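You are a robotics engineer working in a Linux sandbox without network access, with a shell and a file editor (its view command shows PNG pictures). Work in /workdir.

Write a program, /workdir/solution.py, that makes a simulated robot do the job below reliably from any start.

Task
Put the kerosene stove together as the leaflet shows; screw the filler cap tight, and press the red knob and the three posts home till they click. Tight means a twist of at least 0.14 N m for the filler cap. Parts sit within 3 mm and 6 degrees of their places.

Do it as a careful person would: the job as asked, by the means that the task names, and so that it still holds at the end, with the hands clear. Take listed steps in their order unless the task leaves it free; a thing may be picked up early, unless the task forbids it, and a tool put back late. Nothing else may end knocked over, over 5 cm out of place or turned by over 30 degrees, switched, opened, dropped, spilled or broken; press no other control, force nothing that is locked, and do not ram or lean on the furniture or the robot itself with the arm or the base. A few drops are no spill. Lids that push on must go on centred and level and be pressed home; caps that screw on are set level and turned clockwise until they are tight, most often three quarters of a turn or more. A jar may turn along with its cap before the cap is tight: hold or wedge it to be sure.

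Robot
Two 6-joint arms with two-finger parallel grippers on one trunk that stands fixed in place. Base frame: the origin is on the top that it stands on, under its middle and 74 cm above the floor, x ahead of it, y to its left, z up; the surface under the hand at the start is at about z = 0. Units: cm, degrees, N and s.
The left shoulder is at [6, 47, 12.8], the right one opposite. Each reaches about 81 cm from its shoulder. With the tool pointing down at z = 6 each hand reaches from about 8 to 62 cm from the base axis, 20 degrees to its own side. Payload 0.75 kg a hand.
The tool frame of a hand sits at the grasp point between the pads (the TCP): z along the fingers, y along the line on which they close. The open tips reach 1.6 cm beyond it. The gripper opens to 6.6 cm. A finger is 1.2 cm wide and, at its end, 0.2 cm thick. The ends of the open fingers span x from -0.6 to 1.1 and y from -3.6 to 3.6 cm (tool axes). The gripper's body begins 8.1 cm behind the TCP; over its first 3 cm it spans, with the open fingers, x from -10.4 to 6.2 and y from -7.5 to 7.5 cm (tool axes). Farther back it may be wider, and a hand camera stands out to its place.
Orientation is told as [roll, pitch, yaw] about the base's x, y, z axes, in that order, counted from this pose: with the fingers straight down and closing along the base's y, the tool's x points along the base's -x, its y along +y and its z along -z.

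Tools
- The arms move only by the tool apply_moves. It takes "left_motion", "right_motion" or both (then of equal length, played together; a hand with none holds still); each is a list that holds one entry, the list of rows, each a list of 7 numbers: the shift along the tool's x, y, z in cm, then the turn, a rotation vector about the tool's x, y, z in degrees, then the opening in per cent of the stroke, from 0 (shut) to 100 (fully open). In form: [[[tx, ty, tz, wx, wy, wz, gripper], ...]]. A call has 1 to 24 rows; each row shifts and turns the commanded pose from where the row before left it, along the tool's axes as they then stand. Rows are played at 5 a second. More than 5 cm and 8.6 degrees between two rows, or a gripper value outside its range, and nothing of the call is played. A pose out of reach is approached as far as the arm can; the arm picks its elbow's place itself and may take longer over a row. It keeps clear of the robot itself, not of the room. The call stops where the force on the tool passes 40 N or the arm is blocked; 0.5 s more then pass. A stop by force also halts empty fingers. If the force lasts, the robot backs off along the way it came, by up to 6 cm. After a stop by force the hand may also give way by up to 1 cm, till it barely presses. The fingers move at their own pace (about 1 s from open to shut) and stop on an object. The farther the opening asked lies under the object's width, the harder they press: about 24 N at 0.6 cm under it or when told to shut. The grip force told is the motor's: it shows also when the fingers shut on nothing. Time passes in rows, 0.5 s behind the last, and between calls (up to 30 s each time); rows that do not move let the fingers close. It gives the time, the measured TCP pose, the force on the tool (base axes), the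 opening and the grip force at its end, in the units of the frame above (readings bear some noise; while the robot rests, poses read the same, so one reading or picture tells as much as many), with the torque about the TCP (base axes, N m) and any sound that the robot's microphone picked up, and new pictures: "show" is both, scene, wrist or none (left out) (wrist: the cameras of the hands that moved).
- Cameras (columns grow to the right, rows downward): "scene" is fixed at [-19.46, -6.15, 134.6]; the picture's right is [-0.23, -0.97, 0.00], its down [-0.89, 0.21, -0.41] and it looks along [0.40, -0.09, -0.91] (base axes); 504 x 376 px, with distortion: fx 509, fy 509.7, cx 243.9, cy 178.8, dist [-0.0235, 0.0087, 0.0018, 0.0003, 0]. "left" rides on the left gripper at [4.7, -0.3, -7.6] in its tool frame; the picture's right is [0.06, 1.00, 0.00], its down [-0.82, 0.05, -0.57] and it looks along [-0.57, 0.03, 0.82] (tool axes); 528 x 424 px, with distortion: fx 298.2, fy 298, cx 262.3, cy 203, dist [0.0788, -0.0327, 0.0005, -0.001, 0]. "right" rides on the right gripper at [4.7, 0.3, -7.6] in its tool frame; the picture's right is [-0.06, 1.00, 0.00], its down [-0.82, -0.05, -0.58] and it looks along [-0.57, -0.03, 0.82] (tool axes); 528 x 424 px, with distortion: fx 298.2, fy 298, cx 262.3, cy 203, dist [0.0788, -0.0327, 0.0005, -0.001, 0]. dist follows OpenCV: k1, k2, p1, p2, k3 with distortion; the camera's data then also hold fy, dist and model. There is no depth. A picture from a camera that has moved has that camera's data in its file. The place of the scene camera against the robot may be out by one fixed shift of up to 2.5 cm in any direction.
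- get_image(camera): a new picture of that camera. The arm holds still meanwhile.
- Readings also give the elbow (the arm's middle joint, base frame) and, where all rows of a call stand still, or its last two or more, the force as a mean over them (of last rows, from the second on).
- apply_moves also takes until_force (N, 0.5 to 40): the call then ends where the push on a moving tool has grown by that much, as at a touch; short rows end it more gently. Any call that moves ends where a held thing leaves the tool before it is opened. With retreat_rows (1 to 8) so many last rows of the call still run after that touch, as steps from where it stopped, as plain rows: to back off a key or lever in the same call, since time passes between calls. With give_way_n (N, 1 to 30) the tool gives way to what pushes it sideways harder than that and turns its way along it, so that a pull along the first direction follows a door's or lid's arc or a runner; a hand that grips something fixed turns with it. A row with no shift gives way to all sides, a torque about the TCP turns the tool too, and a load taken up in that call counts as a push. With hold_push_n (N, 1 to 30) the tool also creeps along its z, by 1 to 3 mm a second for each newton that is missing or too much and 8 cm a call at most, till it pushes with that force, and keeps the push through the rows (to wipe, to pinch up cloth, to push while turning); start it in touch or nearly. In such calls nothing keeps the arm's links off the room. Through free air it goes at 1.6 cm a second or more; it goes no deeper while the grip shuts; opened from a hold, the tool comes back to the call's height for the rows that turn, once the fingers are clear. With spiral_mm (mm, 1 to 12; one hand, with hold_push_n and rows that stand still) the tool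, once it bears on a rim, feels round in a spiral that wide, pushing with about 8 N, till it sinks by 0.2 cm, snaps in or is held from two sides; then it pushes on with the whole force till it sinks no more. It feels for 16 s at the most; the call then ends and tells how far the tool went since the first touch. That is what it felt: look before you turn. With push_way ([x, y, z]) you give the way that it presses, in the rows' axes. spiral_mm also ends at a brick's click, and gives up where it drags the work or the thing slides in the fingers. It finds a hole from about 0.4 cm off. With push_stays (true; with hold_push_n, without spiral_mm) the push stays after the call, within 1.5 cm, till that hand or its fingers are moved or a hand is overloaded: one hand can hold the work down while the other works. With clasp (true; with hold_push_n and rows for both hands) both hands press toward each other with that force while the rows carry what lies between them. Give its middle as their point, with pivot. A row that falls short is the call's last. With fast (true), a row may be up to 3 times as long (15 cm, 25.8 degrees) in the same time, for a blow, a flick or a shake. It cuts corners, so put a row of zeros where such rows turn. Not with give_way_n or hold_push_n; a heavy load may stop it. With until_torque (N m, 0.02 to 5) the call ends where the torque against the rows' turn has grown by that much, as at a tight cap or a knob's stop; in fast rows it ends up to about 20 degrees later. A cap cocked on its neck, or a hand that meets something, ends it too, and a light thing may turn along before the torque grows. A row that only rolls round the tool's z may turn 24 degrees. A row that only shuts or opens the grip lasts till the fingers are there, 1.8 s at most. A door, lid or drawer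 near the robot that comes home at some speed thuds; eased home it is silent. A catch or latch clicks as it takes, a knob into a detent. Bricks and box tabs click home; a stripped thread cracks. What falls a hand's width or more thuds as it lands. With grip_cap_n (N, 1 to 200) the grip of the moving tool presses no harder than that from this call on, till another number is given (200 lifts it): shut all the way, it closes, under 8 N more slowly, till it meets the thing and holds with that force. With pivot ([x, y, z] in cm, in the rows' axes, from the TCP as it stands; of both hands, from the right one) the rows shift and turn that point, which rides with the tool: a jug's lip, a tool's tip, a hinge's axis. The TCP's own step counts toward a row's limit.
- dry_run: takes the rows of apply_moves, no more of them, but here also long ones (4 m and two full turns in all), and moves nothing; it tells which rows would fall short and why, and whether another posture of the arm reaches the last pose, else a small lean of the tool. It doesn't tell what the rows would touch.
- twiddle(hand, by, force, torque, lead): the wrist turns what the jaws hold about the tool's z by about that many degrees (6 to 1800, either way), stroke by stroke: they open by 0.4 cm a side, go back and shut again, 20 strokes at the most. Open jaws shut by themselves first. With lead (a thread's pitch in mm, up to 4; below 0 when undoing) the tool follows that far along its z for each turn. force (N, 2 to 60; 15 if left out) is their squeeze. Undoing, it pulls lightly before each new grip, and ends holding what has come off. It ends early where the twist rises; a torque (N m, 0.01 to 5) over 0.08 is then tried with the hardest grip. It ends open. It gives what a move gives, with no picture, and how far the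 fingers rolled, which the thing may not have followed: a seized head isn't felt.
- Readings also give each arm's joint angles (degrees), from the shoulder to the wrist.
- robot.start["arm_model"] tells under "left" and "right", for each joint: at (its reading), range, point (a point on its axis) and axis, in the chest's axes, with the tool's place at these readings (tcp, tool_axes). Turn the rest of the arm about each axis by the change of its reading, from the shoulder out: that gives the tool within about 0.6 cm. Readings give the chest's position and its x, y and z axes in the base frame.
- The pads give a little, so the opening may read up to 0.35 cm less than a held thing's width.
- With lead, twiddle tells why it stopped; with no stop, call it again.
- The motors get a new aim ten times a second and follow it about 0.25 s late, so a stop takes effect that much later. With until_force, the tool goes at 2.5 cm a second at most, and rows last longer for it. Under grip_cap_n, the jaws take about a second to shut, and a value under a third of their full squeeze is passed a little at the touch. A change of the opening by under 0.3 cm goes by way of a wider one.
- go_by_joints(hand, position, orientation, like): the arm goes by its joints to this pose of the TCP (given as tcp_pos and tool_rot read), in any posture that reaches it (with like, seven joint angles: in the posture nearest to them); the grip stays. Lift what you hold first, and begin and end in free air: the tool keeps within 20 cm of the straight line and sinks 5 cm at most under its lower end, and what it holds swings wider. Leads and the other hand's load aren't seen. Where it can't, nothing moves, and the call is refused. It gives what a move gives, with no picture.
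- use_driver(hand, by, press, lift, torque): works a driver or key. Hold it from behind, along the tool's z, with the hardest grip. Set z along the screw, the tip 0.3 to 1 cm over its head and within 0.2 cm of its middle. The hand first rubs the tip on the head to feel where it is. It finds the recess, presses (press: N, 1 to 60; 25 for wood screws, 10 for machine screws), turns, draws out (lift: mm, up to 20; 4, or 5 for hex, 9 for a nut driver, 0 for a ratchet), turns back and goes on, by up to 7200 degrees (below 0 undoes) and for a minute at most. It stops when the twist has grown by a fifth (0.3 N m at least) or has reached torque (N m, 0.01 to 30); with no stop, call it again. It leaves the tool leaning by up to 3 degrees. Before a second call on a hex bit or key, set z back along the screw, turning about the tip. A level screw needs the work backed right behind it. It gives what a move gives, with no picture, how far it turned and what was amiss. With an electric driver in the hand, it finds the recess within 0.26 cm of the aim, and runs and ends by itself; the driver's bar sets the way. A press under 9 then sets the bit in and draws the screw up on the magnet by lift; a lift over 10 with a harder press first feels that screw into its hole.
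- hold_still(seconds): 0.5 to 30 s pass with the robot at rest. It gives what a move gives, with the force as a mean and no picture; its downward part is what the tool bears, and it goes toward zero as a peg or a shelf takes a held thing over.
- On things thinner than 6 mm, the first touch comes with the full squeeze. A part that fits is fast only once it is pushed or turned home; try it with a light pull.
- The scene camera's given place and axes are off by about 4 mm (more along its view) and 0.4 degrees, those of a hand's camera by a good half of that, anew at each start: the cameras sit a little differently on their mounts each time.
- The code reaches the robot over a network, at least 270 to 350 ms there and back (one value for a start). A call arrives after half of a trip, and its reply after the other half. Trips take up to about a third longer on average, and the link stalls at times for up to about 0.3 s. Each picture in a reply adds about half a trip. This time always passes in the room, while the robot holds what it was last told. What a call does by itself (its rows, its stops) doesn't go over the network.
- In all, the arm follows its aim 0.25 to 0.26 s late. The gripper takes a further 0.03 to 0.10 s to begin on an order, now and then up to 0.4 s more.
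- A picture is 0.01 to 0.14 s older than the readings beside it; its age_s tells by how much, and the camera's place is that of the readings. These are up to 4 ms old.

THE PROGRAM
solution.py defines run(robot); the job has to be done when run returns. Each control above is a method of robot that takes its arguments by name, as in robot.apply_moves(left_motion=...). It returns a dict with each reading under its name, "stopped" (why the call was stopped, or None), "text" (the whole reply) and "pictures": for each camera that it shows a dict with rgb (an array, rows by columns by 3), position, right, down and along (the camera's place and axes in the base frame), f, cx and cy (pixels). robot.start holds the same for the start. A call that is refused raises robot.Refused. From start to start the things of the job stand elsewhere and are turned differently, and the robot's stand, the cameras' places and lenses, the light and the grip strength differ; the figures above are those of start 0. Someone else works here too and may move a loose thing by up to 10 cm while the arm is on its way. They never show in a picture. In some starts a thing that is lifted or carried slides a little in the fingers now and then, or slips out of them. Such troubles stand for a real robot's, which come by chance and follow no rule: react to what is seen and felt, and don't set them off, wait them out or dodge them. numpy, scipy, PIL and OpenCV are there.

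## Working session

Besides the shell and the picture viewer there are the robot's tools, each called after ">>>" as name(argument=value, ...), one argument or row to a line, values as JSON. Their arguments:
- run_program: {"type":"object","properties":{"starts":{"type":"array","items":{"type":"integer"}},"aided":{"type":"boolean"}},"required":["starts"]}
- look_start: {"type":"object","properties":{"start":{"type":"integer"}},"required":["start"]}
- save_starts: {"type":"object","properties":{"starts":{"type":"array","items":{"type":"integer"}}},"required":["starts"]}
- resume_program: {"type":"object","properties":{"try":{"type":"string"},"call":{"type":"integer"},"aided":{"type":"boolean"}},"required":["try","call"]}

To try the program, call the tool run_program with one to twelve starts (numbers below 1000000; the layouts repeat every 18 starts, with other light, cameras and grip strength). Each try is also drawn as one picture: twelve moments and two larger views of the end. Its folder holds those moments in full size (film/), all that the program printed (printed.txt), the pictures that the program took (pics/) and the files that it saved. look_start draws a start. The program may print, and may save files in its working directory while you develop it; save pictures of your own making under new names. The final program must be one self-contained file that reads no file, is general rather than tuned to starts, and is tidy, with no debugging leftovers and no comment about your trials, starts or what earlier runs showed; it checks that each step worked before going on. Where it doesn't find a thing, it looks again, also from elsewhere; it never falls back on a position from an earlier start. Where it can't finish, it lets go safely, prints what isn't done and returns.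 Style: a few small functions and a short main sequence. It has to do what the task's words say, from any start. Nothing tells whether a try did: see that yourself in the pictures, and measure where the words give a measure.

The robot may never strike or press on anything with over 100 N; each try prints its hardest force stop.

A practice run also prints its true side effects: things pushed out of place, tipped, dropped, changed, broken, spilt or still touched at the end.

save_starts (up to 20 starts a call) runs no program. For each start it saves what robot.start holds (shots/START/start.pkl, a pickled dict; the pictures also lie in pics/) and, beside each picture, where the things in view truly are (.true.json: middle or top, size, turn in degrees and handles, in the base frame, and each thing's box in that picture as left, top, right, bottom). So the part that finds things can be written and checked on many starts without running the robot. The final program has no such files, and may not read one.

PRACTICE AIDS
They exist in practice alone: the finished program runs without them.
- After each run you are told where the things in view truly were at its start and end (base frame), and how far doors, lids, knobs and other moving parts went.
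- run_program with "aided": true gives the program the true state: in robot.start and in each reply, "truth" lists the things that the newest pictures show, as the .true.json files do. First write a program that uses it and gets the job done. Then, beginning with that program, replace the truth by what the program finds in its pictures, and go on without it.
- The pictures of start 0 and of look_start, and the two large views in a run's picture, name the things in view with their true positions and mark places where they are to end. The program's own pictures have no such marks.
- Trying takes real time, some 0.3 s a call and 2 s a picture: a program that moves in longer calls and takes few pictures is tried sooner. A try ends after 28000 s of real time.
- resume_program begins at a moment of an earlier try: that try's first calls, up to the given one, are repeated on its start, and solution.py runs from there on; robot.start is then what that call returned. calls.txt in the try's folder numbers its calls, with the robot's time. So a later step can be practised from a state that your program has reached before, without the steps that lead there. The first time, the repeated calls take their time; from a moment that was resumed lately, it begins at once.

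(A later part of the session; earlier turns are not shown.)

```bash
cd /workdir; cat src/g_find.py; cat dev/x8.py; cat dev/x14.py; cat build.py
```

```text
# ---------------------------------------------------------------- finding things

CLEAR, SURE = 0.27, 0.42    # the least score of a fit that is believed, and of one that needs no second thought
FREE = (1.5, 1.5, 1.5, 4, 4, 4)
LOOKOUTS = ([(waist, -3, 83, 0, 121, 0) for waist in (-20, 0, 20, 40, 60, 80)]
            + [(waist, 23, 52, 0, 111, 0) for waist in (75, 60, 45, 20, -10)])
STANDPOINTS = [(30, -40, -10, 0), (27, 10, -15, -15), (30, 30, 20, 15), (26, 0, 0, 10),
               (27, 80, 0, -18), (26, 60, 25, 0), (26, -30, 25, 0), (27, -75, 5, 18)]
TABLE = np.stack(np.meshgrid(np.arange(6, 62, 0.5), np.arange(-76, 36, 0.5), [0], indexing="ij"), -1)[:, :, 0]


def camera_at(arm, target, distance, azimuth, lean, roll=0.0):
    """The tool's pose from which the camera sees a point, just beyond the fingertips. Azimuth 0 leans to the shoulder."""
    x, y = np.subtract(target[:2], arm.points[0, :2])
    T = pose(*target, rz=np.degrees(np.arctan2(y, x)) + azimuth) @ pose(ry=-lean) @ pose(rx=roll) @ DOWN
    return T @ pose(*(distance * np.array([0.42, 0, -0.91]) - (4.7, 0, -7.6)))


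def go_and_look(job, arm, target, *standpoint):
    """A picture of a point, from a standpoint that leaves the hand room to spare."""
    goal = arm.solve(camera_at(arm, target, *standpoint))
    if clearance(arm, goal, arm.opening, job.obstacles()) < 3:
        raise Trouble("there is no room to look")
    go(job, arm, goal)
    return arm.look()


def adjust(arm, thing, sightings):
    """Finds the arm's errors, and the pose of a thing, that best explain the sightings. Returns what is left over."""
    scale = np.r_[[1.5] * 6, [0.3] * 3, [2.0] * 3, 3, 3, 10]
    floor = np.diag(np.square([0.03, 0.03, 0.05, 0.12, 0.12, 0.12]))
    roots = [np.linalg.cholesky(inv(inv(weight + 1e-3 * np.eye(6)) + floor)).T for _, _, weight in sightings]

    def place(x):
        return thing.pose @ pose(x[12], x[13], rz=x[14])

    def misses(y):
        x = y * scale
        seen = [root @ between(arm.hand(q, x[:12]) @ arm.camera_mount @ T, place(x)) for (q, T, _), root in zip(sightings, roots)]
        return np.r_[np.ravel(seen), y]
    found = least_squares(misses, np.r_[arm.errors, 0, 0, 0] / scale, loss="soft_l1", f_scale=2)
    arm.errors, thing.pose = found.x[:12] * scale[:12], place(found.x * scale)
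    note("adjust", arm.errors, thing.pose[:2, 3], heading(thing.pose), "rms", np.sqrt(np.mean(found.fun[:-15] ** 2)))
    return np.sqrt(np.mean(found.fun[:-15] ** 2))


def calibrate(job, arm, thing):
    """Looks at a thing from several sides to learn how far the arm truly is from its readings, and which way the thing faces."""
    shape, known, sightings, misses = job.shapes()[thing], thing.pose, [], 0
    for standpoint in STANDPOINTS:
        with suppress(Trouble):
            go(job, arm, arm.solve(camera_at(arm, apply(thing.pose, (0, 0, 5)), *standpoint)))
            view = arm.look()
            found = search([view], shape, thing.pose, 6 if len(sightings) < 2 else 3, (-6, -2, 2, 6), spread=FREE)
            found = fit([view], shape, found.pose, FREE, reaches=(10, 8, 6, 4, 3, 2, 1.5, 1, 1))
            found = max((fit([view], shape, found.pose @ turn, FREE) for turn in around(0, range(0, 360, 60))), key=score_of)
            note_view(f"cal {found.score:.2f}", view, (shape, found.pose))
            if found.score > 0.4:
                thing.pose = thing.pose if sightings else upright(found.pose, 0)
                sightings.append((view.q, inv(view.pose) @ found.pose, found.weight))
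                misses = adjust(arm, thing, sightings)
    if misses > 1.5 or len(sightings) < (6 if arm is job.right else 2):
        arm.errors, thing.pose, thing.lost = np.zeros(12), known, True
        raise Trouble(f"the {thing.name} has moved or was not seen clearly")
    if arm is job.left:
        arm.base, thing.pose = known @ inv(thing.pose), known
    arm.calibrated = True


def chart(views, shape, rest=np.eye(4)):
    """How well the edges in the views bear out a shape that rests on each spot of the table."""
    def score(tile):
        middle = tile.mean((0, 1))
        seeing = [view for view in views if view.share(tile[::9, ::9]) > 0]
        return support(seeing, shape, pose(*middle) @ rest, (tile - middle).reshape(-1, 3), pitch=1).reshape(tile.shape[:2])
    return np.block([[score(tile) for tile in np.split(strip, 8, axis=1)] for strip in np.split(TABLE, 4)])


def tint_chart(views, shape, rest, ground):
    """How far the axis of a slim shape stands out by its hue, where it rests on each spot of the ground."""
    axis = ground[:, :, None] + apply(rest, np.outer(np.linspace(0.05, 0.95, 9), (0, 0, shape.size()[1])))
    tint, count = np.sum([(view.tints[v, u] * shown, shown) for view in views for v, u, shown in [view.lookup(view.pixels(axis))]], 0)
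    return (tint / (count + 0.7)).mean(-1)


def peaks(scores, count):
    """The row and column of the best spots of a chart."""
    for _ in range(count):
        best = np.unravel_index(np.argmax(scores), scores.shape)
        scores = np.where(norm(TABLE - TABLE[best], axis=2) < 2.5, -1, scores)
        yield best


def best_spot(scores):
    return pose(*TABLE[next(peaks(scores, 1))])


def best_fit(views, shape, guesses, radius=0.5, turns=(0,), others=(), spread=AT_REST):
    """The best fit near any of the guesses, each in the three views that show most of it."""
    best, least = None, 0.085
    for guess in guesses:
        seeing = sorted(views, key=lambda view: -view.share(apply(guess, shape.surface())))[:3]
        found, up = search(seeing, shape, guess, radius, turns, others, spread), shape.footing(guess)
        merit = found.score * support(views, shape, found.pose, np.zeros((1, 3)), others)[0]
        note("   fit", found.score, round(float(merit), 3), (found.pose @ up)[:3, 3], round(heading(found.pose @ up)), lies(guess))
        if merit > least:
            best, least = upright(found.pose @ up, (guess @ up)[2, 3]) @ inv(up), merit
    return best


def redness(views, points, percentile=50):
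    """The ratio of red to green that the views show at some points."""
    colours = np.vstack([(0, 0, 0), *(view.rgb[v, u][shown] for view in views for v, u, shown in [view.lookup(view.pixels(points))])])
    return np.percentile((colours[:, 0] + 10) / (colours[:, 1] + 10), percentile)


def candidates(views, part, things, charts, rests, ground):
    """The likeliest poses on the charts of some rests, with bare wood round them, where nothing else is known to stand."""
    scores, (radius, top), wood = np.max(charts, 0), part.shape.size(), redness(views, TABLE[20:70:4, 30:170:4])
    for other, T in things:
        scores[norm((TABLE - T[:3, 3])[..., :2], axis=2) < min(other.size()[0], 9) + 0.8 * radius] = -1
    guesses = []
    for spot in peaks(scores, 3 if radius > 6 else 10):
        T = pose(*ground[spot]) @ rests[np.argmax([scores[spot] for scores in charts])]
        red = redness(views, apply(T, grid(0.9, 0.3) + (0, 0, top)), 90) > 1.3 * wood
        if redness(views, ground[spot] + rod(radius + 2, 0, 0).surface()) > 0.9 * wood and red == (part.name == "knob"):
            guesses.append(T)
    return guesses[:5]


def find(job, views, part, shape):
    """Searches the whole table for a part that stands upright."""
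    bases = [(ARM_BASE, pose(*arm.points[0])) for arm in (job.right, job.left)]
    guesses = candidates(views, part, job.things(part) + bases, [chart(views, shape)], [np.eye(4)], TABLE)
    return best_fit(views, shape, guesses, turns=range(0, part.symmetry or 1, 5), others=job.things(part))


def find_rack(job, views):
    """Searches for the pattern in which the tubes and posts stand."""
    parts = [part for part in job.waiting() if part.hole is not None]
    if not parts:
        return None
    charts, options = {name: chart(views, shape, pose(z=0.5)) for name, shape in {part.name: part.shape for part in parts}.items()}, []
    for angle in range(0, 360, 3):
        steps = [np.rint(-2 * (pose(rz=angle) @ part.hole)[:2, 3]).astype(int) for part in parts]
        scores = sum(np.roll(charts[part.name], step, axis=(0, 1)) for part, step in zip(parts, steps))
        options.append((scores.max(), best_spot(scores) @ pose(rz=angle)))
    options.sort(key=lambda option: -option[0])
    return best_fit(views, job.full_rack(), [T for _, T in options[:4]])


def look_round(job, arm, offset):
    """Pictures of the whole table, from the lookouts shifted by some joint angles."""
    views = []
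    for angles in LOOKOUTS:
        if travel(job, arm, np.add(angles, offset)):
            views.append(arm.look())
            if arm.load:
                views[-1].mask_shape(arm.load.shape, arm.load_pose())
    return views


def calibrate_on_tank(job, arm, views):
    sightings = (best_fit([view], TANK, [best_spot(chart([view], TANK))], 1, range(0, 360, 5), spread=FREE)
                 for view in sorted(views, key=lambda view: -view.share(grid(12, 2) + (33, -22, 5))))
    job.tank.pose = next((T for T in sightings if T is not None), None)
    if job.tank.pose is None:
        raise Trouble("the tank was not found")
    calibrate(job, arm, job.tank)
    for view in views:
        view.pose = arm.hand(view.q) @ arm.camera_mount


def locate_all(job, views):
    """Checks each thing where it was, then searches for the others, the largest first."""
    shapes = job.shapes()
    for thing, shape in shapes.items():
        found = None if thing.pose is None else best_fit(views, shape, [thing.pose], 1.5, (-4, 0, 4))
        thing.pose, thing.lost = thing.pose if found is None else found, found is None
    for thing, shape in sorted(shapes.items(), key=lambda item: -item[1].size()[0]):
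        if thing.lost:
            found = find_rack(job, views) if thing is job.rack else find(job, views, thing, shape)
            thing.pose, thing.lost = thing.pose if found is None else found, found is None
        note("survey", thing.name, None if thing.lost else (thing.pose[:2, 3], round(heading(thing.pose))))


def survey(job):
    """Looks over the table, and again from elsewhere if a thing is missing. The first time, it calibrates the arm."""
    arm, views = job.right, []
    for offset in ((0, 0, 0, 0, 0, 0), (10, 0, 0, 0, -8, 0)):
        views += look_round(job, arm, offset)
        if not arm.calibrated:
            calibrate_on_tank(job, arm, views)
        locate_all(job, views)
        if not any(thing.lost for thing in job.shapes()):
            break
    note_views(views, *job.things())
    if not job.tank.lost:
        job.fence_in()
    return views


def cells(points):
    """The row and column of the table's spot under each point."""
    return tuple(np.clip(np.rint(2 * (points - TABLE[0, 0])[..., i]).astype(int), 0, TABLE.shape[i] - 1) for i in (0, 1))


def relief(job, part):
    """How high the other things stand at each spot of the table."""
    points, heights = np.vstack([apply(T, shape.cloud()) for shape, T in job.things(part)]), np.zeros(TABLE.shape[:2])
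    np.maximum.at(heights, cells(points), points[:, 2])
    return heights


def leanings(shape, T):
    """A shape at each lean from upright to lying, with its middle over the place of a pose."""
    radius, top = shape.size()
    count = int(1.3 * np.hypot(radius, top / 2)) + 2
    for lean in np.linspace(0, 90, count + 1):
        for way in np.linspace(0, 360, int(4 * count * np.sin(np.radians(lean))) + 1, endpoint=False):
            yield upright(T, 0) @ pose(0, 0, 0, *polar(lean, way)) @ pose(z=-top / 2)


def resting(views, shape, spot, radius, heights):
    """The poses in which a shape could rest near a spot, on or close beside other things, the likeliest first."""
    cloud, level, options = np.vstack([shape.cloud(), shape.surface()]), grid(radius, 0.5), []
    for T, rests_on in product(leanings(shape, spot), (heights, cv2.erode(heights, np.ones((5, 5))))):
        points = apply(T, cloud[::len(cloud) // 250 + 1]) + level[:, None]
        ground = rests_on[cells(points)]
        shifts = np.c_[level[:, :2], (ground - points[..., 2]).max(1)]
        if 1 < tilt(T) < 89:
            shifts = shifts[(np.ptp(ground, axis=1) > 0.3) & (rests_on is heights)]
        if len(shifts):
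            scores = support(views, shape, T, shifts, pitch=0.7)
            options.append((scores.max(), pose(*shifts[np.argmax(scores)]) @ T))
    return [T for _, T in sorted(options, key=lambda option: -option[0])]


def askew(views, shape, seat, others):
    """The poses in which a shape could have stuck on the way into its seat, the likeliest first."""
    shifts = np.vstack([grid(1.6, 0.4) + (0, 0, z) for z in np.arange(0, 2.1, 0.4)])
    return likeliest(views, shape, [seat @ pose(0, 0, 0, *angles) for angles in grid(24, 6)], shifts, others, 0.5)


def look_about(job, part, target):
    """Pictures of a point from up to four sides."""
    views = []
    for distance, azimuth, lean in ((24, 0, 0), (24, -60, 20), (24, 60, 20), (24, 0, 25), (30, -25, 45), (30, 25, 45), (34, 0, 0)):
        with suppress(Trouble):
            if len(views) < 4:
                views.append(go_and_look(job, job.right, target, distance + part.shape.size()[0], azimuth, lean))
    return views


def examine(job, part, spot, radius):
    """Looks at a spot from several sides. Returns the best fit of a part that stands, leans or lies near it."""
    shape, others, heights, seat = part.shape, job.things(part), relief(job, part), job.tank.pose @ part.seat
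    views = look_about(job, part, (*spot[:2, 3], heights[cells(spot[:3, 3] + grid(2, 0.5))].max()))
    note_data("examine", part=job.parts.index(part), spot=spot, radius=radius, poses=[view.pose for view in views], others=[T for _, T in others])
    if not views:
        return None
    guesses = resting(views, shape, spot, radius, heights)[:10]
    if norm((spot - seat)[:2, 3]) < radius:
        guesses += [seat] + askew(views, shape, seat, others)[:6]
    found = max((fit(views, shape, T, FREE, others, reaches=(8, 6, 4, 3, 2, 1.5, 1, 1)) for T in guesses), key=evidence).pose
    alike = around(0, range(0, part.symmetry or 1, 10))
    if lies(found) or shape.size()[1] < 2:
        alike.append(shape.end_for_end())
    found = max((refit(views, shape, found @ turn, FREE, others) for turn in alike), key=lambda end: evidence(end, 0.3))
    if lies(found.pose):
        found.pose = found.pose @ pose(rz=np.degrees(np.arctan2(-found.pose[2, 1], -found.pose[2, 0])))
    note_views(views, (shape, found.pose))
    return found


def fallen_candidates(job, views, part, near):
    """Where a part may stand or lie after a fall near a point. A large one shows by its edges, a slim one by its hue."""
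    rests = [np.eye(4)] + [part.shape.on_side(angle) for angle in np.arange(0, 180, min(70 / part.shape.size()[1], 15))]
    odds = within(TABLE, *job.area) / (1 + (norm(TABLE - near, axis=2) / 60) ** 2)
    if not part.slim():
        scores = np.max([chart(views, part.shape, rest) for rest in rests], 0)
        return [pose(*TABLE[spot]) for spot in peaks(scores * odds * (relief(job, part) < 3), 4)]
    ground = TABLE + within(apply(inv(job.rack.pose), TABLE), CORNERS[0], CORNERS[2])[..., None] * (0, 0, CORNERS[0][2])
    things = [thing for thing in job.things(part) if thing[1] is not job.rack.pose]
    things += [(other.shape, job.rack.pose @ other.hole) for other in job.waiting(part) if other.hole is not None]
    return candidates(views, part, things, [odds * tint_chart(views, part.shape, rest, ground) for rest in rests], rests, ground)


def likely_spots(job, part):
    """Where to look for a part, and how far round: where it was, and then where a survey suggests."""
    before = part.pose
    yield before, 8
    views = survey(job)
    note_data("fallen", part=job.parts.index(part), before=before, poses=[view.pose for view in views])
    guesses = [] if part.lost else [part.pose]
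    for guess in guesses + ([] if job.rack.pose is None else fallen_candidates(job, views, part, before[:3, 3])):
        yield guess @ part.shape.footing(guess), 2.5


def seek(job, part):
    """Finds a part that has slipped or been moved. Once that has failed, a fainter likeness will do among the other parts."""
    part.pose = upright(part.pose, relief(job, part)[cells(part.pose[:3, 3])])
    for spot, radius in likely_spots(job, part):
        found = examine(job, part, spot, radius)
        note("examined", spot[:3, 3], found and (apply(found.pose, (0, 0, part.shape.size()[1] / 2)), round(tilt(found.pose)), found.score, found.points))
        note_truth(job.right, part)
        if found and found.score > SURE - 0.05 * part.misses * within(found.pose[:3, 3], *job.area):
            part.pose, part.lost = found.pose, False
            part.placed = not part.clicks and norm((part.pose - job.tank.pose @ part.seat)[:3, 3]) < 0.3
            return
    part.lost, part.misses = True, part.misses + 1
    raise Trouble(f"the {part.name} was not found")

def resumed(robot, tries):
    import glob
    best = None
    for d in tries:
        for e in pickle.load(open(d + '/log.pkl', 'rb')):
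            if 'r' in e and 'right_tcp_pos' in e['r']:
                cost = norm(np.subtract(e['r']['right_tcp_pos'], robot.start['right_tcp_pos'])) + abs(e['r']['clock'] - robot.start['clock']) / 3
                if best is None or cost < best[0]: best = cost, d, e['call']
    cost, d, call = best
    k = max(c for c in (int(os.path.basename(f)[:-4]) for f in glob.glob(d + '/cp/*.pkl')) if c <= call)
    job = restore(robot, f'{d}/cp/{k}.pkl'); note('resumed', d, call, k, cost)
    for arm in (job.right, job.left): arm.read(robot.start); arm.settle()
    return job

def run(robot):
    job = resumed(robot, ['/workdir/runs/040_start134']); arm = job.right; part = job.parts[1]
    note('limits', arm.limits.T)
    for xy in ((11.01, -37.45),):
        part.pose, part.lost = pose(*xy), False; obs = job.obstacles(part)
        for lean, roll, h in product(range(-64, 65, 16), (0, -25, 25), range(0, 360, 20)):
            tool = part.pose @ pose(rz=h) @ pose(z=part.level) @ pose(ry=-lean) @ pose(rx=roll) @ DOWN @ inv(PAD)
            try: q = arm.solve(tool)
            except OutOfReach: continue
            gap = clearance(arm, q, gape(part), obs)
            if gap < -3: continue
            poses = [arm.command, arm.forward((arm.q + q) / 2 - (0, 25, 0, 0, 0, 0)), arm.forward(q - (0, 10, 0, 0, 0, 0)), arm.forward(q)]
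            text = robot.robot.dry_run(right_motion=[[[*between(a, b).tolist(), 70] for a, b in zip(poses, poses[1:])]])['text']
            note('try', lean, roll, h, q.round(), 'z', tool[:3, 2], 'gap', gap, 'OK' if 'short' not in text else 'NO' if 'no clear posture' in text else 'OTHER', text[28:230])
import sys,glob,re
# build.py [extra files] -> solution.py with notes;  build.py final -> clean solution.py; always writes dev/lib.py
core=''.join(open(f).read() for f in sorted(glob.glob('/workdir/src/[a-y]_*.py')))
notes=open('/workdir/src/z_notes.py').read()
open('/workdir/dev/lib.py','w').write(core+notes)
if sys.argv[1:]==['final']:
    text=''.join(l for l in core.splitlines(True) if not re.match(r'\s*note(_\w+)?\(',l)).rstrip()+'\n'
    open('/workdir/solution.py','w').write(text)
elif sys.argv[1:]!=['lib']:
    text=core+notes+''.join(open(f).read() for f in sys.argv[1:])+'\n_main = run\ndef run(robot): note_run(_main, robot)\n'
    open('/workdir/solution.py','w').write(text)
```

```bash
cd /workdir; grep -E "try " runs/041_start134/log.txt | grep -E " OK " | cut -c1-200 | head -40; grep -E "limits" runs/041_start134/log.txt; grep -E "try " runs/041_start134/log.txt | grep -E "try -(32|48|16) 0 " | cut -c1-300; cat src/b_shapes.py | sed -n 1,159p
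```

```text
[2 238] try -48 0 60 [ 61.  11. 140.  -2.  77.   1.] z [-0.37 -0.64 -0.67] gap -0.72 OK 
[2 238] try -48 0 80 [ 73.  11. 140.  -8.  77.  -3.] z [-0.13 -0.73 -0.67] gap -0.72 OK 
[2 238] try -48 -25 60 [ 81.  14. 139. -12.  79.  16.] z [ 0.03 -0.79 -0.61] gap -1.28 OK 
[2 238] try -48 25 60 [ 42.  14. 140.   9.  78. -14.] z [-0.7  -0.37 -0.61] gap -1.28 OK 
[2 238] try -48 25 80 [ 54.  15. 138.   2.  80. -18.] z [-0.53 -0.59 -0.61] gap -1.28 OK 
[2 238] try -32 -25 60 [ 84.   2. 146. -14.  71.  24.] z [ 0.13 -0.63 -0.77] gap -0.06 OK 
[2 238] try -32 25 80 [ 50.   3. 144.   5.  72. -28.] z [-0.5  -0.4  -0.77] gap 0.66 OK 
[2 238] try 32 25 240 [  84.    1.  147.  -13.   71. -156.] z [ 0.13 -0.63 -0.77] gap -0.06 OK 
[2 238] try 48 25 240 [  80.   13.  140.  -11.   79. -165.] z [ 0.03 -0.79 -0.61] gap 0.26 OK 
[2 238] try 64 25 220 [  66.   25.  132.   -4.   89. -169.] z [-0.35 -0.85 -0.4 ] gap -1.08 OK 
[2 238] try 64 25 240 [  78.   24.  134.  -10.   88. -172.] z [-0.04 -0.92 -0.4 ] gap -1.08 OK 
[2 238] limits [[-175.  -50.   22. -175. -105. -175.]
[2 238] try -48 0 0 [ 25.   7. 147.  17.  72.  11.] z [-0.74  0.   -0.67] gap -0.72 NO  row 2, 3 (row 2: the arm would meet the robot's body; short by 4.6 cm and 32.0 degrees; no clear posture reaches the last pose from here)
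[2 238] try -48 0 20 [ 37.   9. 143.  11.  75.   8.] z [-0.7  -0.25 -0.67] gap -1.09 NO  row 2, 3 (row 2: the arm would meet the robot's body; short by 3.3 cm and 21.0 degrees; no clear posture reaches the last pose from here)
[2 238] try -48 0 40 [ 49.  11. 140.   5.  77.   5.] z [-0.57 -0.48 -0.67] gap -1.21 NO  row 2, 3 (row 2: the arm would meet the robot's body; short by 1.5 cm and 8.0 degrees; no clear posture reaches the last pose from here; it does with the tool turned by [-20.0, 22.0, -1.0] degrees abou
[2 238] try -48 0 60 [ 61.  11. 140.  -2.  77.   1.] z [-0.37 -0.64 -0.67] gap -0.72 OK 
[2 238] try -48 0 80 [ 73.  11. 140.  -8.  77.  -3.] z [-0.13 -0.73 -0.67] gap -0.72 OK 
[2 238] try -48 0 100 [ 85.  10. 142. -14.  75.  -7.] z [ 0.13 -0.73 -0.67] gap -0.72 NO  row 2, 3 (row 2: the arm would meet the robot's body; short by 7.1 cm and 28.0 degrees; no clear posture reaches the last pose from here; it does with the tool turned by [-23.0, 9.0, -16.0] degrees abo
[2 238] try -48 0 120 [ 97.   8. 146. -20.  73. -10.] z [ 0.37 -0.64 -0.67] gap -0.72 NO  row 2, 3 (row 2: the arm would meet the robot's body; short by 7.7 cm and 29.0 degrees; no clear posture reaches the last pose from here)
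[2 238] try -48 0 140 [110.   5. 151. -26.  70. -13.] z [ 0.57 -0.48 -0.67] gap -0.75 NO  row 2, 3 (row 2: the arm would meet the robot's body; short by 8.2 cm and 35.0 degrees; no clear posture reaches the last pose from here)
[2 238] try -48 0 180 [139.  -4. 164. -35.  64. -14.] z [ 0.74 -0.   -0.67] gap -2.22 NO  row 1, 2, 3 (row 1: the arm would meet the robot's body; short by 4.0 cm and 14.0 degrees; no clear posture reaches the last pose from here)
[2 238] try -48 0 300 [-17.  -5. 165.  32.  63.  15.] z [-0.37  0.64 -0.67] gap -2.68 NO  row 2, 3 (row 2: the arm would meet the robot's body; short by 7.7 cm and 74.0 degrees; no clear posture reaches the last pose from here)
[2 238] try -48 0 340 [ 12.   4. 152.  23.  69.  14.] z [-0.7   0.25 -0.67] gap -1.29 NO  row 2, 3 (row 2: the arm would meet the robot's body; short by 5.7 cm and 44.0 degrees; no clear posture reaches the last pose from here)
[2 238] try -32 0 0 [ 30.  -8. 153.  15.  64.  19.] z [-0.53  0.   -0.85] gap 0.13 NO  row 2, 3 (row 2: the arm would meet the robot's body; short by 4.4 cm and 29.0 degrees; no clear posture reaches the last pose from here)
[2 238] try -32 0 20 [ 41.  -5. 150.   9.  66.  13.] z [-0.5  -0.18 -0.85] gap 0.73 NO  row 2, 3 (row 2: the arm would meet the robot's body; short by 3.0 cm and 17.0 degrees; no clear posture reaches the last pose from here)
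[2 238] try -32 0 40 [ 51.  -3. 148.   4.  67.   7.] z [-0.41 -0.34 -0.85] gap -0.2 NO  row 2, 3 (row 2: the arm would meet the robot's body; short by 1.2 cm and 6.0 degrees; no clear posture reaches the last pose from here)
[2 238] try -32 0 60 [ 61.  -3. 147.  -2.  68.   1.] z [-0.26 -0.46 -0.85] gap 0.33 NO  row 3 (row 3: the arm would meet the robot's body; short by 0.8 cm and 3.0 degrees; no clear posture reaches the last pose from here; it does with the tool turned by [-14.0, -3.0, 5.0] degrees about th
[2 238] try -32 0 80 [ 72.  -3. 148.  -7.  67.  -5.] z [-0.09 -0.52 -0.85] gap 1.07 NO  row 3 (row 3: the arm would meet the robot's body; short by 1.0 cm and 3.0 degrees; no clear posture reaches the last pose from here; it does with the tool turned by [-9.0, 10.0, -6.0] degrees about th
[2 238] try -32 0 100 [ 82.  -5. 150. -13.  66. -11.] z [ 0.09 -0.52 -0.85] gap 1.03 NO  row 2, 3 (row 2: the arm would meet the robot's body; short by 7.3 cm and 21.0 degrees; no clear posture reaches the last pose from here)
[2 238] try -32 0 120 [ 92.  -7. 153. -18.  65. -17.] z [ 0.26 -0.46 -0.85] gap 0.44 NO  row 2, 3 (row 2: the arm would meet the robot's body; short by 7.9 cm and 21.0 degrees; no clear posture reaches the last pose from here)
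[2 238] try -32 0 140 [103. -11. 157. -24.  63. -23.] z [ 0.41 -0.34 -0.85] gap -2.7 NO  row 2, 3 (row 2: the arm would meet the robot's body; short by 8.2 cm and 24.0 degrees; no clear posture reaches the last pose from here)
[2 238] try -32 0 300 [ -1. -26. 168.  29.  60.  37.] z [-0.26  0.46 -0.85] gap -2.9 NO  row 2, 3 (row 2: the arm would meet the robot's body; short by 7.9 cm and 74.0 degrees; no clear posture reaches the last pose from here)
[2 238] try -32 0 320 [  9. -18. 163.  25.  61.  31.] z [-0.41  0.34 -0.85] gap -2.94 NO  row 2, 3 (row 2: the arm would meet the robot's body; short by 6.9 cm and 58.0 degrees; no clear posture reaches the last pose from here)
[2 238] try -16 0 0 [ 41. -23. 159.  10.  57.  33.] z [-0.28  0.   -0.96] gap -1.93 NO  row 2, 3 (row 2: the arm would meet the robot's body; short by 4.8 cm and 30.0 degrees; no clear posture reaches the last pose from here)
[2 238] try -16 0 20 [ 48. -20. 157.   6.  58.  22.] z [-0.26 -0.09 -0.96] gap -0.23 NO  row 2, 3 (row 2: the arm would meet the robot's body; short by 3.5 cm and 19.0 degrees; no clear posture reaches the last pose from here)
[2 238] try -16 0 40 [ 55. -19. 156.   2.  58.  12.] z [-0.21 -0.18 -0.96] gap -0.04 NO  row 2, 3 (row 2: the arm would meet the robot's body; short by 1.7 cm and 8.0 degrees; no clear posture reaches the last pose from here)
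[2 238] try -16 0 60 [ 62. -18. 155.  -2.  59.   2.] z [-0.14 -0.24 -0.96] gap 0.15 NO  row 3 (row 3: the arm would meet the robot's body; short by 2.3 cm and 8.0 degrees; no clear posture reaches the last pose from here)
[2 238] try -16 0 80 [ 69. -18. 156.  -6.  59.  -9.] z [-0.05 -0.27 -0.96] gap 0.95 NO  row 2, 3 (row 2: the arm would meet the robot's body; short by 6.1 cm and 16.0 degrees; no clear posture reaches the last pose from here)
[2 238] try -16 0 100 [ 76. -20. 157. -10.  58. -19.] z [ 0.05 -0.27 -0.96] gap -0.05 NO  row 2, 3 (row 2: the arm would meet the robot's body; short by 7.6 cm and 14.0 degrees; no clear posture reaches the last pose from here)
[2 238] try -16 0 120 [ 83. -22. 159. -14.  57. -30.] z [ 0.14 -0.24 -0.96] gap -1.87 NO  row 2, 3 (row 2: the arm would meet the robot's body; short by 8.1 cm and 12.0 degrees; no clear posture reaches the last pose from here)
[2 238] try -16 0 160 [ 94. -31. 164. -20.  55. -55.] z [ 0.26 -0.09 -0.96] gap -2.75 NO  row 2, 3 (row 2: the arm would meet the robot's body; short by 8.6 cm and 22.0 degrees; no clear posture reaches the last pose from here)
# ---------------------------------------------------------------- shapes

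@dataclass
class Shape:
    """The edges of a thing, and the surfaces that can hide them, in its own upright frame."""
    rings: list = field(default_factory=list)   # x, y, z, radius
    walls: list = field(default_factory=list)   # x, y, bottom, radius, height
    discs: list = field(default_factory=list)   # x, y, z, inner radius, outer radius
    lines: list = field(default_factory=list)   # two end points

    def __add__(self, other):
        return Shape(*(a + b for a, b in zip(vars(self).values(), vars(other).values())))

    def at(self, T):
        def moved(items):
            return [(*apply(T, item[:3]), *item[3:]) for item in items]
        return Shape(moved(self.rings), moved(self.walls), moved(self.discs), [apply(T, ends) for ends in self.lines])

    def edges(self, eye, pitch):
        """Points on the edges and outlines, with the direction of each."""
        points, ways, lines = [], [], list(self.lines)
        for x, y, z, r in self.rings:
            a = np.linspace(0, 2 * np.pi, int(np.clip(2 * np.pi * r / pitch, 14, 110)), endpoint=False)
            points.append(np.c_[x + r * np.cos(a), y + r * np.sin(a), z + 0 * a])
            ways.append(np.c_[-np.sin(a), np.cos(a), 0 * a])
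        for x, y, z, r, height in self.walls:
            toward = np.arctan2(eye[1] - y, eye[0] - x)
            aside = np.arccos(r / max(np.hypot(eye[0] - x, eye[1] - y), r))
            for a in (toward - aside, toward + aside):
                lines.append([(x + r * np.cos(a), y + r * np.sin(a), top) for top in (z, z + height)])
        for a, b in np.array(lines, float):
            n = int(np.clip(norm(b - a) / pitch, 2, 40))
            points.append(a + np.outer((np.arange(n) + 0.5) / n, b - a))
            ways.append(np.tile((b - a) / norm(b - a), (n, 1)))
        return np.vstack(points), np.vstack(ways)

    def hides(self, points, eye):
        ray = eye - points
        length, flat = norm(ray, axis=1), (ray[:, :2] ** 2).sum(1) + 1e-9
        hidden = np.zeros(len(points), bool)
        for x, y, z, r, height in self.walls:
            offset = points[:, :2] - (x, y)
            along = (offset * ray[:, :2]).sum(1)
            square = along ** 2 - flat * ((offset ** 2).sum(1) - (r - 0.02) ** 2)
            for side in (-1, 1):
                t = (side * np.sqrt(np.maximum(square, 0)) - along) / flat
                level = points[:, 2] + t * ray[:, 2] - z
                hidden |= (square > 0) & (t * length > 0.08) & (t < 1) & (level > -0.01) & (level < height)
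        for x, y, z, inner, outer in self.discs:
            t = (z - points[:, 2]) / (ray[:, 2] + 1e-9)
            r = norm(points[:, :2] + t[:, None] * ray[:, :2] - (x, y), axis=1)
            hidden |= (t * length > 0.05) & (t < 1) & (r > inner) & (r < outer)
        return hidden

    def size(self):
        """The radius and the height of an upright cylinder round it."""
        return max(np.hypot(x, y) + r for x, y, _, r in self.rings), max(ring[2] for ring in self.rings)

    def end_for_end(self):
        return pose(z=self.size()[1], rx=180)

    def on_side(self, angle):
        radius, top = self.size()
        return pose(z=radius, rz=angle) @ pose(x=-top / 2, ry=90)

    def footing(self, T):
        """The frame on the ground under the shape, in the shape's frame, where it stands, lies or is upside down."""
        return inv(self.on_side(0)) if lies(T) else np.eye(4) if stands(T) else self.end_for_end()

    def surface(self):
        """Points over the outside, to keep clear of."""
        points = [np.linspace(a, b, 8) for a, b in self.lines]
        for x, y, z, r, height in self.walls:
            angles = np.linspace(0, 360, int(4 + 4 * r), endpoint=False)
            for level in np.arange(z + height, z - 0.01, -2.0):
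                points.append(np.c_[np.transpose(polar(r, angles)) + (x, y), level + 0 * angles])
        return np.vstack(points)

    def cloud(self):
        """Points close together over the edges and the level faces."""
        faces = [(x, y, z, r) for x, y, z, inner, outer in self.discs for r in np.arange(inner, outer, 0.4)]
        return Shape(self.rings + faces, lines=self.lines).edges(None, 0.4)[0]


def rod(r, bottom, top):
    return Shape([(0, 0, bottom, r), (0, 0, top, r)], [(0, 0, bottom, r, top - bottom)],
                 [(0, 0, z, 0, r - 0.03) for z in (bottom, top)])


def pipe(r, bore, bottom, top):
    return Shape([(0, 0, bottom, r), (0, 0, top, r), (0, 0, top, bore)], [(0, 0, bottom, r, top - bottom)],
                 [(0, 0, top, bore + 0.03, r - 0.03)])


def sleeve(r, bore, top):
    return pipe(r, bore, 0, top) + Shape([(0, 0, 0, bore)], [(0, 0, 0, bore, top)])


def socket(r, top):
    return pipe(r, 0.63, 5, top - 0.01) + Shape(discs=[(0, 0, top - 0.2, 0, r)])


def copies(shape, places):
    return sum((shape.at(place) for place in places), Shape())


def around(radius, angles, z=0.0):
    return [pose(*polar(radius, angle), z, rz=angle) for angle in angles]


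WICK_ANGLES, POST_ANGLES, NECK_ANGLE, SPINDLE_ANGLE = range(30, 360, 60), (60, 180, 300), 120, 240
TANK = (Shape([(0, 0, 4.95, 9.62), (0, 0, 0.5, 9.85)], [(0, 0, 0, 9.62, 4.95)], [(0, 0, 4.9, 0, 9.6)])
        + rod(1.41, 5, 8.53)
        + copies(socket(0.95, 6.8), around(3.4, WICK_ANGLES))
        + copies(socket(0.98, 6.2), around(8.1, POST_ANGLES))
        + copies(rod(1.24, 5, 5.15) + rod(0.99, 5.15, 6.25), around(7.9, [NECK_ANGLE]))
        + copies(rod(0.8, 5, 5.38) + rod(0.28, 5.38, 6.36), around(7.9, [SPINDLE_ANGLE])))
KNOB = rod(1.29, 0.03, 1.97) + Shape([(0, 0, 0.03, 0.35)])
CAP = rod(1.385, 0.05, 1.8) + Shape([(0, 0, 0.05, 1.13)])
TUBE = rod(0.59, 0, 4.3) + rod(0.5, 4.3, 4.87) + Shape([(0, 0, 5.08, 0.3)])
POST = rod(0.6, 0.1, 12.2) + rod(0.375, 12.2, 13.15) + Shape([(0, 0, 13.35, 0.17)])
HELD_POST = POST + Shape(5 * POST.rings[:1])    # the foot counts for more: nothing else shows how the post has swung
PLATE = (pipe(6.45, 6.15, 0, 0.7) + rod(1.89, 0.25, 2.0)
         + Shape([(0, 0, 0.6, 4.7), (0, 0, 0.6, 5.0)], discs=[(0, 0, 0.25, 0, 6.45)])
         + copies(Shape([(0, 0, 0.25, 0.73)]), around(3.4, WICK_ANGLES)))
SPREADER = Shape([(0, 0, 0.88, 2.8), (0, 0, 1.0, 2.68), (0, 0, 1.0, 0.79), (0, 0, 2.4, 0.66)],
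                 [(0, 0, 1.0, 0.79, 1.2), (0, 0, 0.6, 2.78, 0.25)], [(0, 0, 1.0, 0, 2.65), (0, 0, 2.4, 0, 0.63)])
FIN = Shape(lines=[[(4.2, y, 2.35), (9.3, y, 2.35)] for y in (-0.19, 0.19)])
RING = (sleeve(9.5, 6.52, 0.3) + copies(FIN, around(0, (0, 120, 240)))
        + copies(Shape([(0, 0, 0.3, 0.46)]), around(8.1, POST_ANGLES)))
TUBE_HOLES = [pose(x, y, 0.5) for x, y in ((-4.5, -7.5), (-4.5, -2.5), (0, -2.5), (-4.5, 2.5), (0, 2.5), (-4.5, 7.5))]
POST_HOLES = [pose(5, y, 0.5) for y in (-6, 0, 6)]
CORNERS = [(-6.5, -9.5, 2.15), (7, -9.5, 2.15), (7, 9.5, 2.15), (-6.5, 9.5, 2.15)]
RACK = (Shape(lines=[[CORNERS[i - 1], CORNERS[i]] for i in range(4)])
        + copies(Shape([(0, 0, 1.65, 0.71)], discs=[(0, 0, 1.64, 0, 3)]), TUBE_HOLES + POST_HOLES))
ARM_BASE = rod(10.3, 0, 0.8) + rod(7, 0, 8) + rod(5.5, 8, 16)


def finger_edges(width):
    corners = [(1.4, 2.61, -2.25), (0.89, 0, 1.58), (-0.16, 0, 1.58), (-1.95, 0.5, -3.25)]
    return Shape(lines=[[(x, side * (y + width / 2), z) for x, y, z in corners[i:i + 2]]
                        for side in (-1, 1) for i in range(3)])


def finger_gap(points, width):
    """About how far points in the tool frame are from the fingers."""
    x, y, back = points[..., 0], abs(points[..., 1]) - width / 2, 1.58 - points[..., 2]
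    near = np.interp(back, (0, 3.8, 5.6, 6.5), (0.9, 1.4, 2.2, 2.95))
    return np.max([-back, back - 10, x - near, np.maximum(-0.16 - 0.37 * back, -3) - x,
                   0.1 * back - y, 0.83 * (y - np.minimum(0.1 + 0.68 * back, 4.2))], axis=0)


def body_gap(points, width):
    """About how far points in the tool frame are from the gripper's body and camera."""
    boxes = (((1.35, 0, -12), (4.85, max(5.5, 4.2 + width / 2), 3.9)), ((-7, 0, -11), (3.4, 3.5, 2.9)),
             ((4.7, 0, -9), (1.7, 2.2, 1.8)))
    return np.min([(abs(points - middle) - half).max(-1) for middle, half in boxes], axis=0)
```

```bash
cd /workdir; grep -n -E "TROUBLE|grasp|examined|checkpoint" runs/040_start134/log.txt | head -60
```

```text
95:[62 105] grasp knob cost 1.92 lean 0.0 heading 15.0 [ 27.05 -40.43   0.  ]
133:[84 177] grasp cap cost 2.33 lean 0.0 heading 60.0 [ 15.67 -29.69   0.  ]
142:[91 195] TROUBLE the fingers missed the cap
146:[94 201] grasp cap cost 2.35 lean 0.0 heading 60.0 [ 15.55 -29.87  -0.  ]
150:[97 206] TROUBLE the cap is not where it was
160:[110 236] examined [ 15.55 -29.87   0.  ] (array([ 11.01, -37.45,   0.91]), 0, np.float64(0.5061779158041512), 158)
161:[110 236] grasp cap cost 19.3 lean 16.0 heading 75.0 [ 11.01 -37.44   0.01]
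165:[113 236] grasp cap cost 19.54 lean 40.0 heading -165.0 [ 11.01 -37.44   0.01]
169:[116 236] grasp cap cost 19.84 lean 24.0 heading 90.0 [ 11.01 -37.44   0.01]
173:[119 236] grasp cap cost 19.93 lean 32.0 heading 105.0 [ 11.01 -37.44   0.01]
177:[122 236] grasp cap cost 20.25 lean 32.0 heading 75.0 [ 11.01 -37.44   0.01]
181:[125 236] grasp cap cost 20.46 lean 40.0 heading -90.0 [ 11.01 -37.44   0.01]
185:[128 236] grasp cap cost 21.27 lean 40.0 heading -60.0 [ 11.01 -37.44   0.01]
189:[131 236] grasp cap cost 21.35 lean 32.0 heading 90.0 [ 11.01 -37.44   0.01]
193:[134 236] grasp cap cost 21.44 lean 16.0 heading 90.0 [ 11.01 -37.44   0.01]
197:[137 236] grasp cap cost 22.98 lean 24.0 heading 60.0 [ 11.01 -37.44   0.01]
201:[140 236] grasp cap cost 23.0 lean 32.0 heading 15.0 [ 11.01 -37.44   0.01]
205:[143 236] grasp cap cost 23.35 lean 24.0 heading 105.0 [ 11.01 -37.44   0.01]
209:[146 236] grasp cap cost 24.5 lean 32.0 heading -90.0 [ 11.01 -37.44   0.01]
213:[149 236] grasp cap cost 25.25 lean 16.0 heading 30.0 [ 11.01 -37.44   0.01]
217:[152 236] grasp cap cost 25.64 lean 16.0 heading 60.0 [ 11.01 -37.44   0.01]
221:[155 236] grasp cap cost 26.4 lean 32.0 heading -75.0 [ 11.01 -37.44   0.01]
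225:[158 236] grasp cap cost 26.61 lean 32.0 heading -150.0 [ 11.01 -37.44   0.01]
229:[161 236] grasp cap cost 27.77 lean 32.0 heading -165.0 [ 11.01 -37.44   0.01]
233:[164 236] grasp cap cost 31.46 lean 8.0 heading 60.0 [ 11.01 -37.44   0.01]
237:[167 236] grasp cap cost 31.53 lean 8.0 heading 75.0 [ 11.01 -37.44   0.01]
241:[170 236] grasp cap cost 32.2 lean 8.0 heading 45.0 [ 11.01 -37.44   0.01]
245:[173 236] grasp cap cost 41.08 lean 8.0 heading 90.0 [ 11.01 -37.44   0.01]
249:[176 236] grasp cap cost 17.96 lean 24.0 heading 75.0 [ 11.01 -37.44   0.01]
253:[179 236] grasp cap cost 18.29 lean 40.0 heading -75.0 [ 11.01 -37.44   0.01]
257:[182 236] TROUBLE the cap is out of reach
261:[185 278] grasp cap cost 19.84 lean 24.0 heading 90.0 [ 11.01 -37.44   0.01]
265:[188 278] grasp cap cost 19.93 lean 32.0 heading 105.0 [ 11.01 -37.44   0.01]
269:[191 278] grasp cap cost 20.25 lean 32.0 heading 75.0 [ 11.01 -37.44   0.01]
273:[194 278] grasp cap cost 20.46 lean 40.0 heading -90.0 [ 11.01 -37.44   0.01]
277:[197 278] grasp cap cost 21.27 lean 40.0 heading -60.0 [ 11.01 -37.44   0.01]
281:[200 278] grasp cap cost 21.35 lean 32.0 heading 90.0 [ 11.01 -37.44   0.01]
285:[203 278] grasp cap cost 21.44 lean 16.0 heading 90.0 [ 11.01 -37.44   0.01]
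289:[206 278] grasp cap cost 22.98 lean 24.0 heading 60.0 [ 11.01 -37.44   0.01]
293:[209 278] grasp cap cost 23.0 lean 32.0 heading 15.0 [ 11.01 -37.44   0.01]
297:[212 278] grasp cap cost 23.35 lean 24.0 heading 105.0 [ 11.01 -37.44   0.01]
301:[215 278] grasp cap cost 24.5 lean 32.0 heading -90.0 [ 11.01 -37.44   0.01]
305:[218 278] grasp cap cost 25.25 lean 16.0 heading 30.0 [ 11.01 -37.44   0.01]
309:[221 278] grasp cap cost 25.64 lean 16.0 heading 60.0 [ 11.01 -37.44   0.01]
313:[224 278] grasp cap cost 26.4 lean 32.0 heading -75.0 [ 11.01 -37.44   0.01]
317:[227 278] grasp cap cost 26.61 lean 32.0 heading -150.0 [ 11.01 -37.44   0.01]
321:[230 278] grasp cap cost 27.77 lean 32.0 heading -165.0 [ 11.01 -37.44   0.01]
325:[233 278] grasp cap cost 31.46 lean 8.0 heading 60.0 [ 11.01 -37.44   0.01]
329:[236 278] grasp cap cost 31.53 lean 8.0 heading 75.0 [ 11.01 -37.44   0.01]
333:[239 278] grasp cap cost 32.2 lean 8.0 heading 45.0 [ 11.01 -37.44   0.01]
337:[242 278] grasp cap cost 41.08 lean 8.0 heading 90.0 [ 11.01 -37.44   0.01]
341:[245 278] grasp cap cost 17.96 lean 24.0 heading 75.0 [ 11.01 -37.44   0.01]
345:[248 278] grasp cap cost 18.29 lean 40.0 heading -75.0 [ 11.01 -37.44   0.01]
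349:[251 278] grasp cap cost 19.3 lean 16.0 heading 75.0 [ 11.01 -37.44   0.01]
353:[254 278] grasp cap cost 19.54 lean 40.0 heading -165.0 [ 11.01 -37.44   0.01]
357:[257 278] TROUBLE the cap is out of reach
361:[260 316] grasp cap cost 20.25 lean 32.0 heading 75.0 [ 11.01 -37.44   0.01]
365:[263 316] grasp cap cost 20.46 lean 40.0 heading -90.0 [ 11.01 -37.44   0.01]
369:[266 316] grasp cap cost 21.27 lean 40.0 heading -60.0 [ 11.01 -37.44   0.01]
373:[269 316] grasp cap cost 21.35 lean 32.0 heading 90.0 [ 11.01 -37.44   0.01]
```

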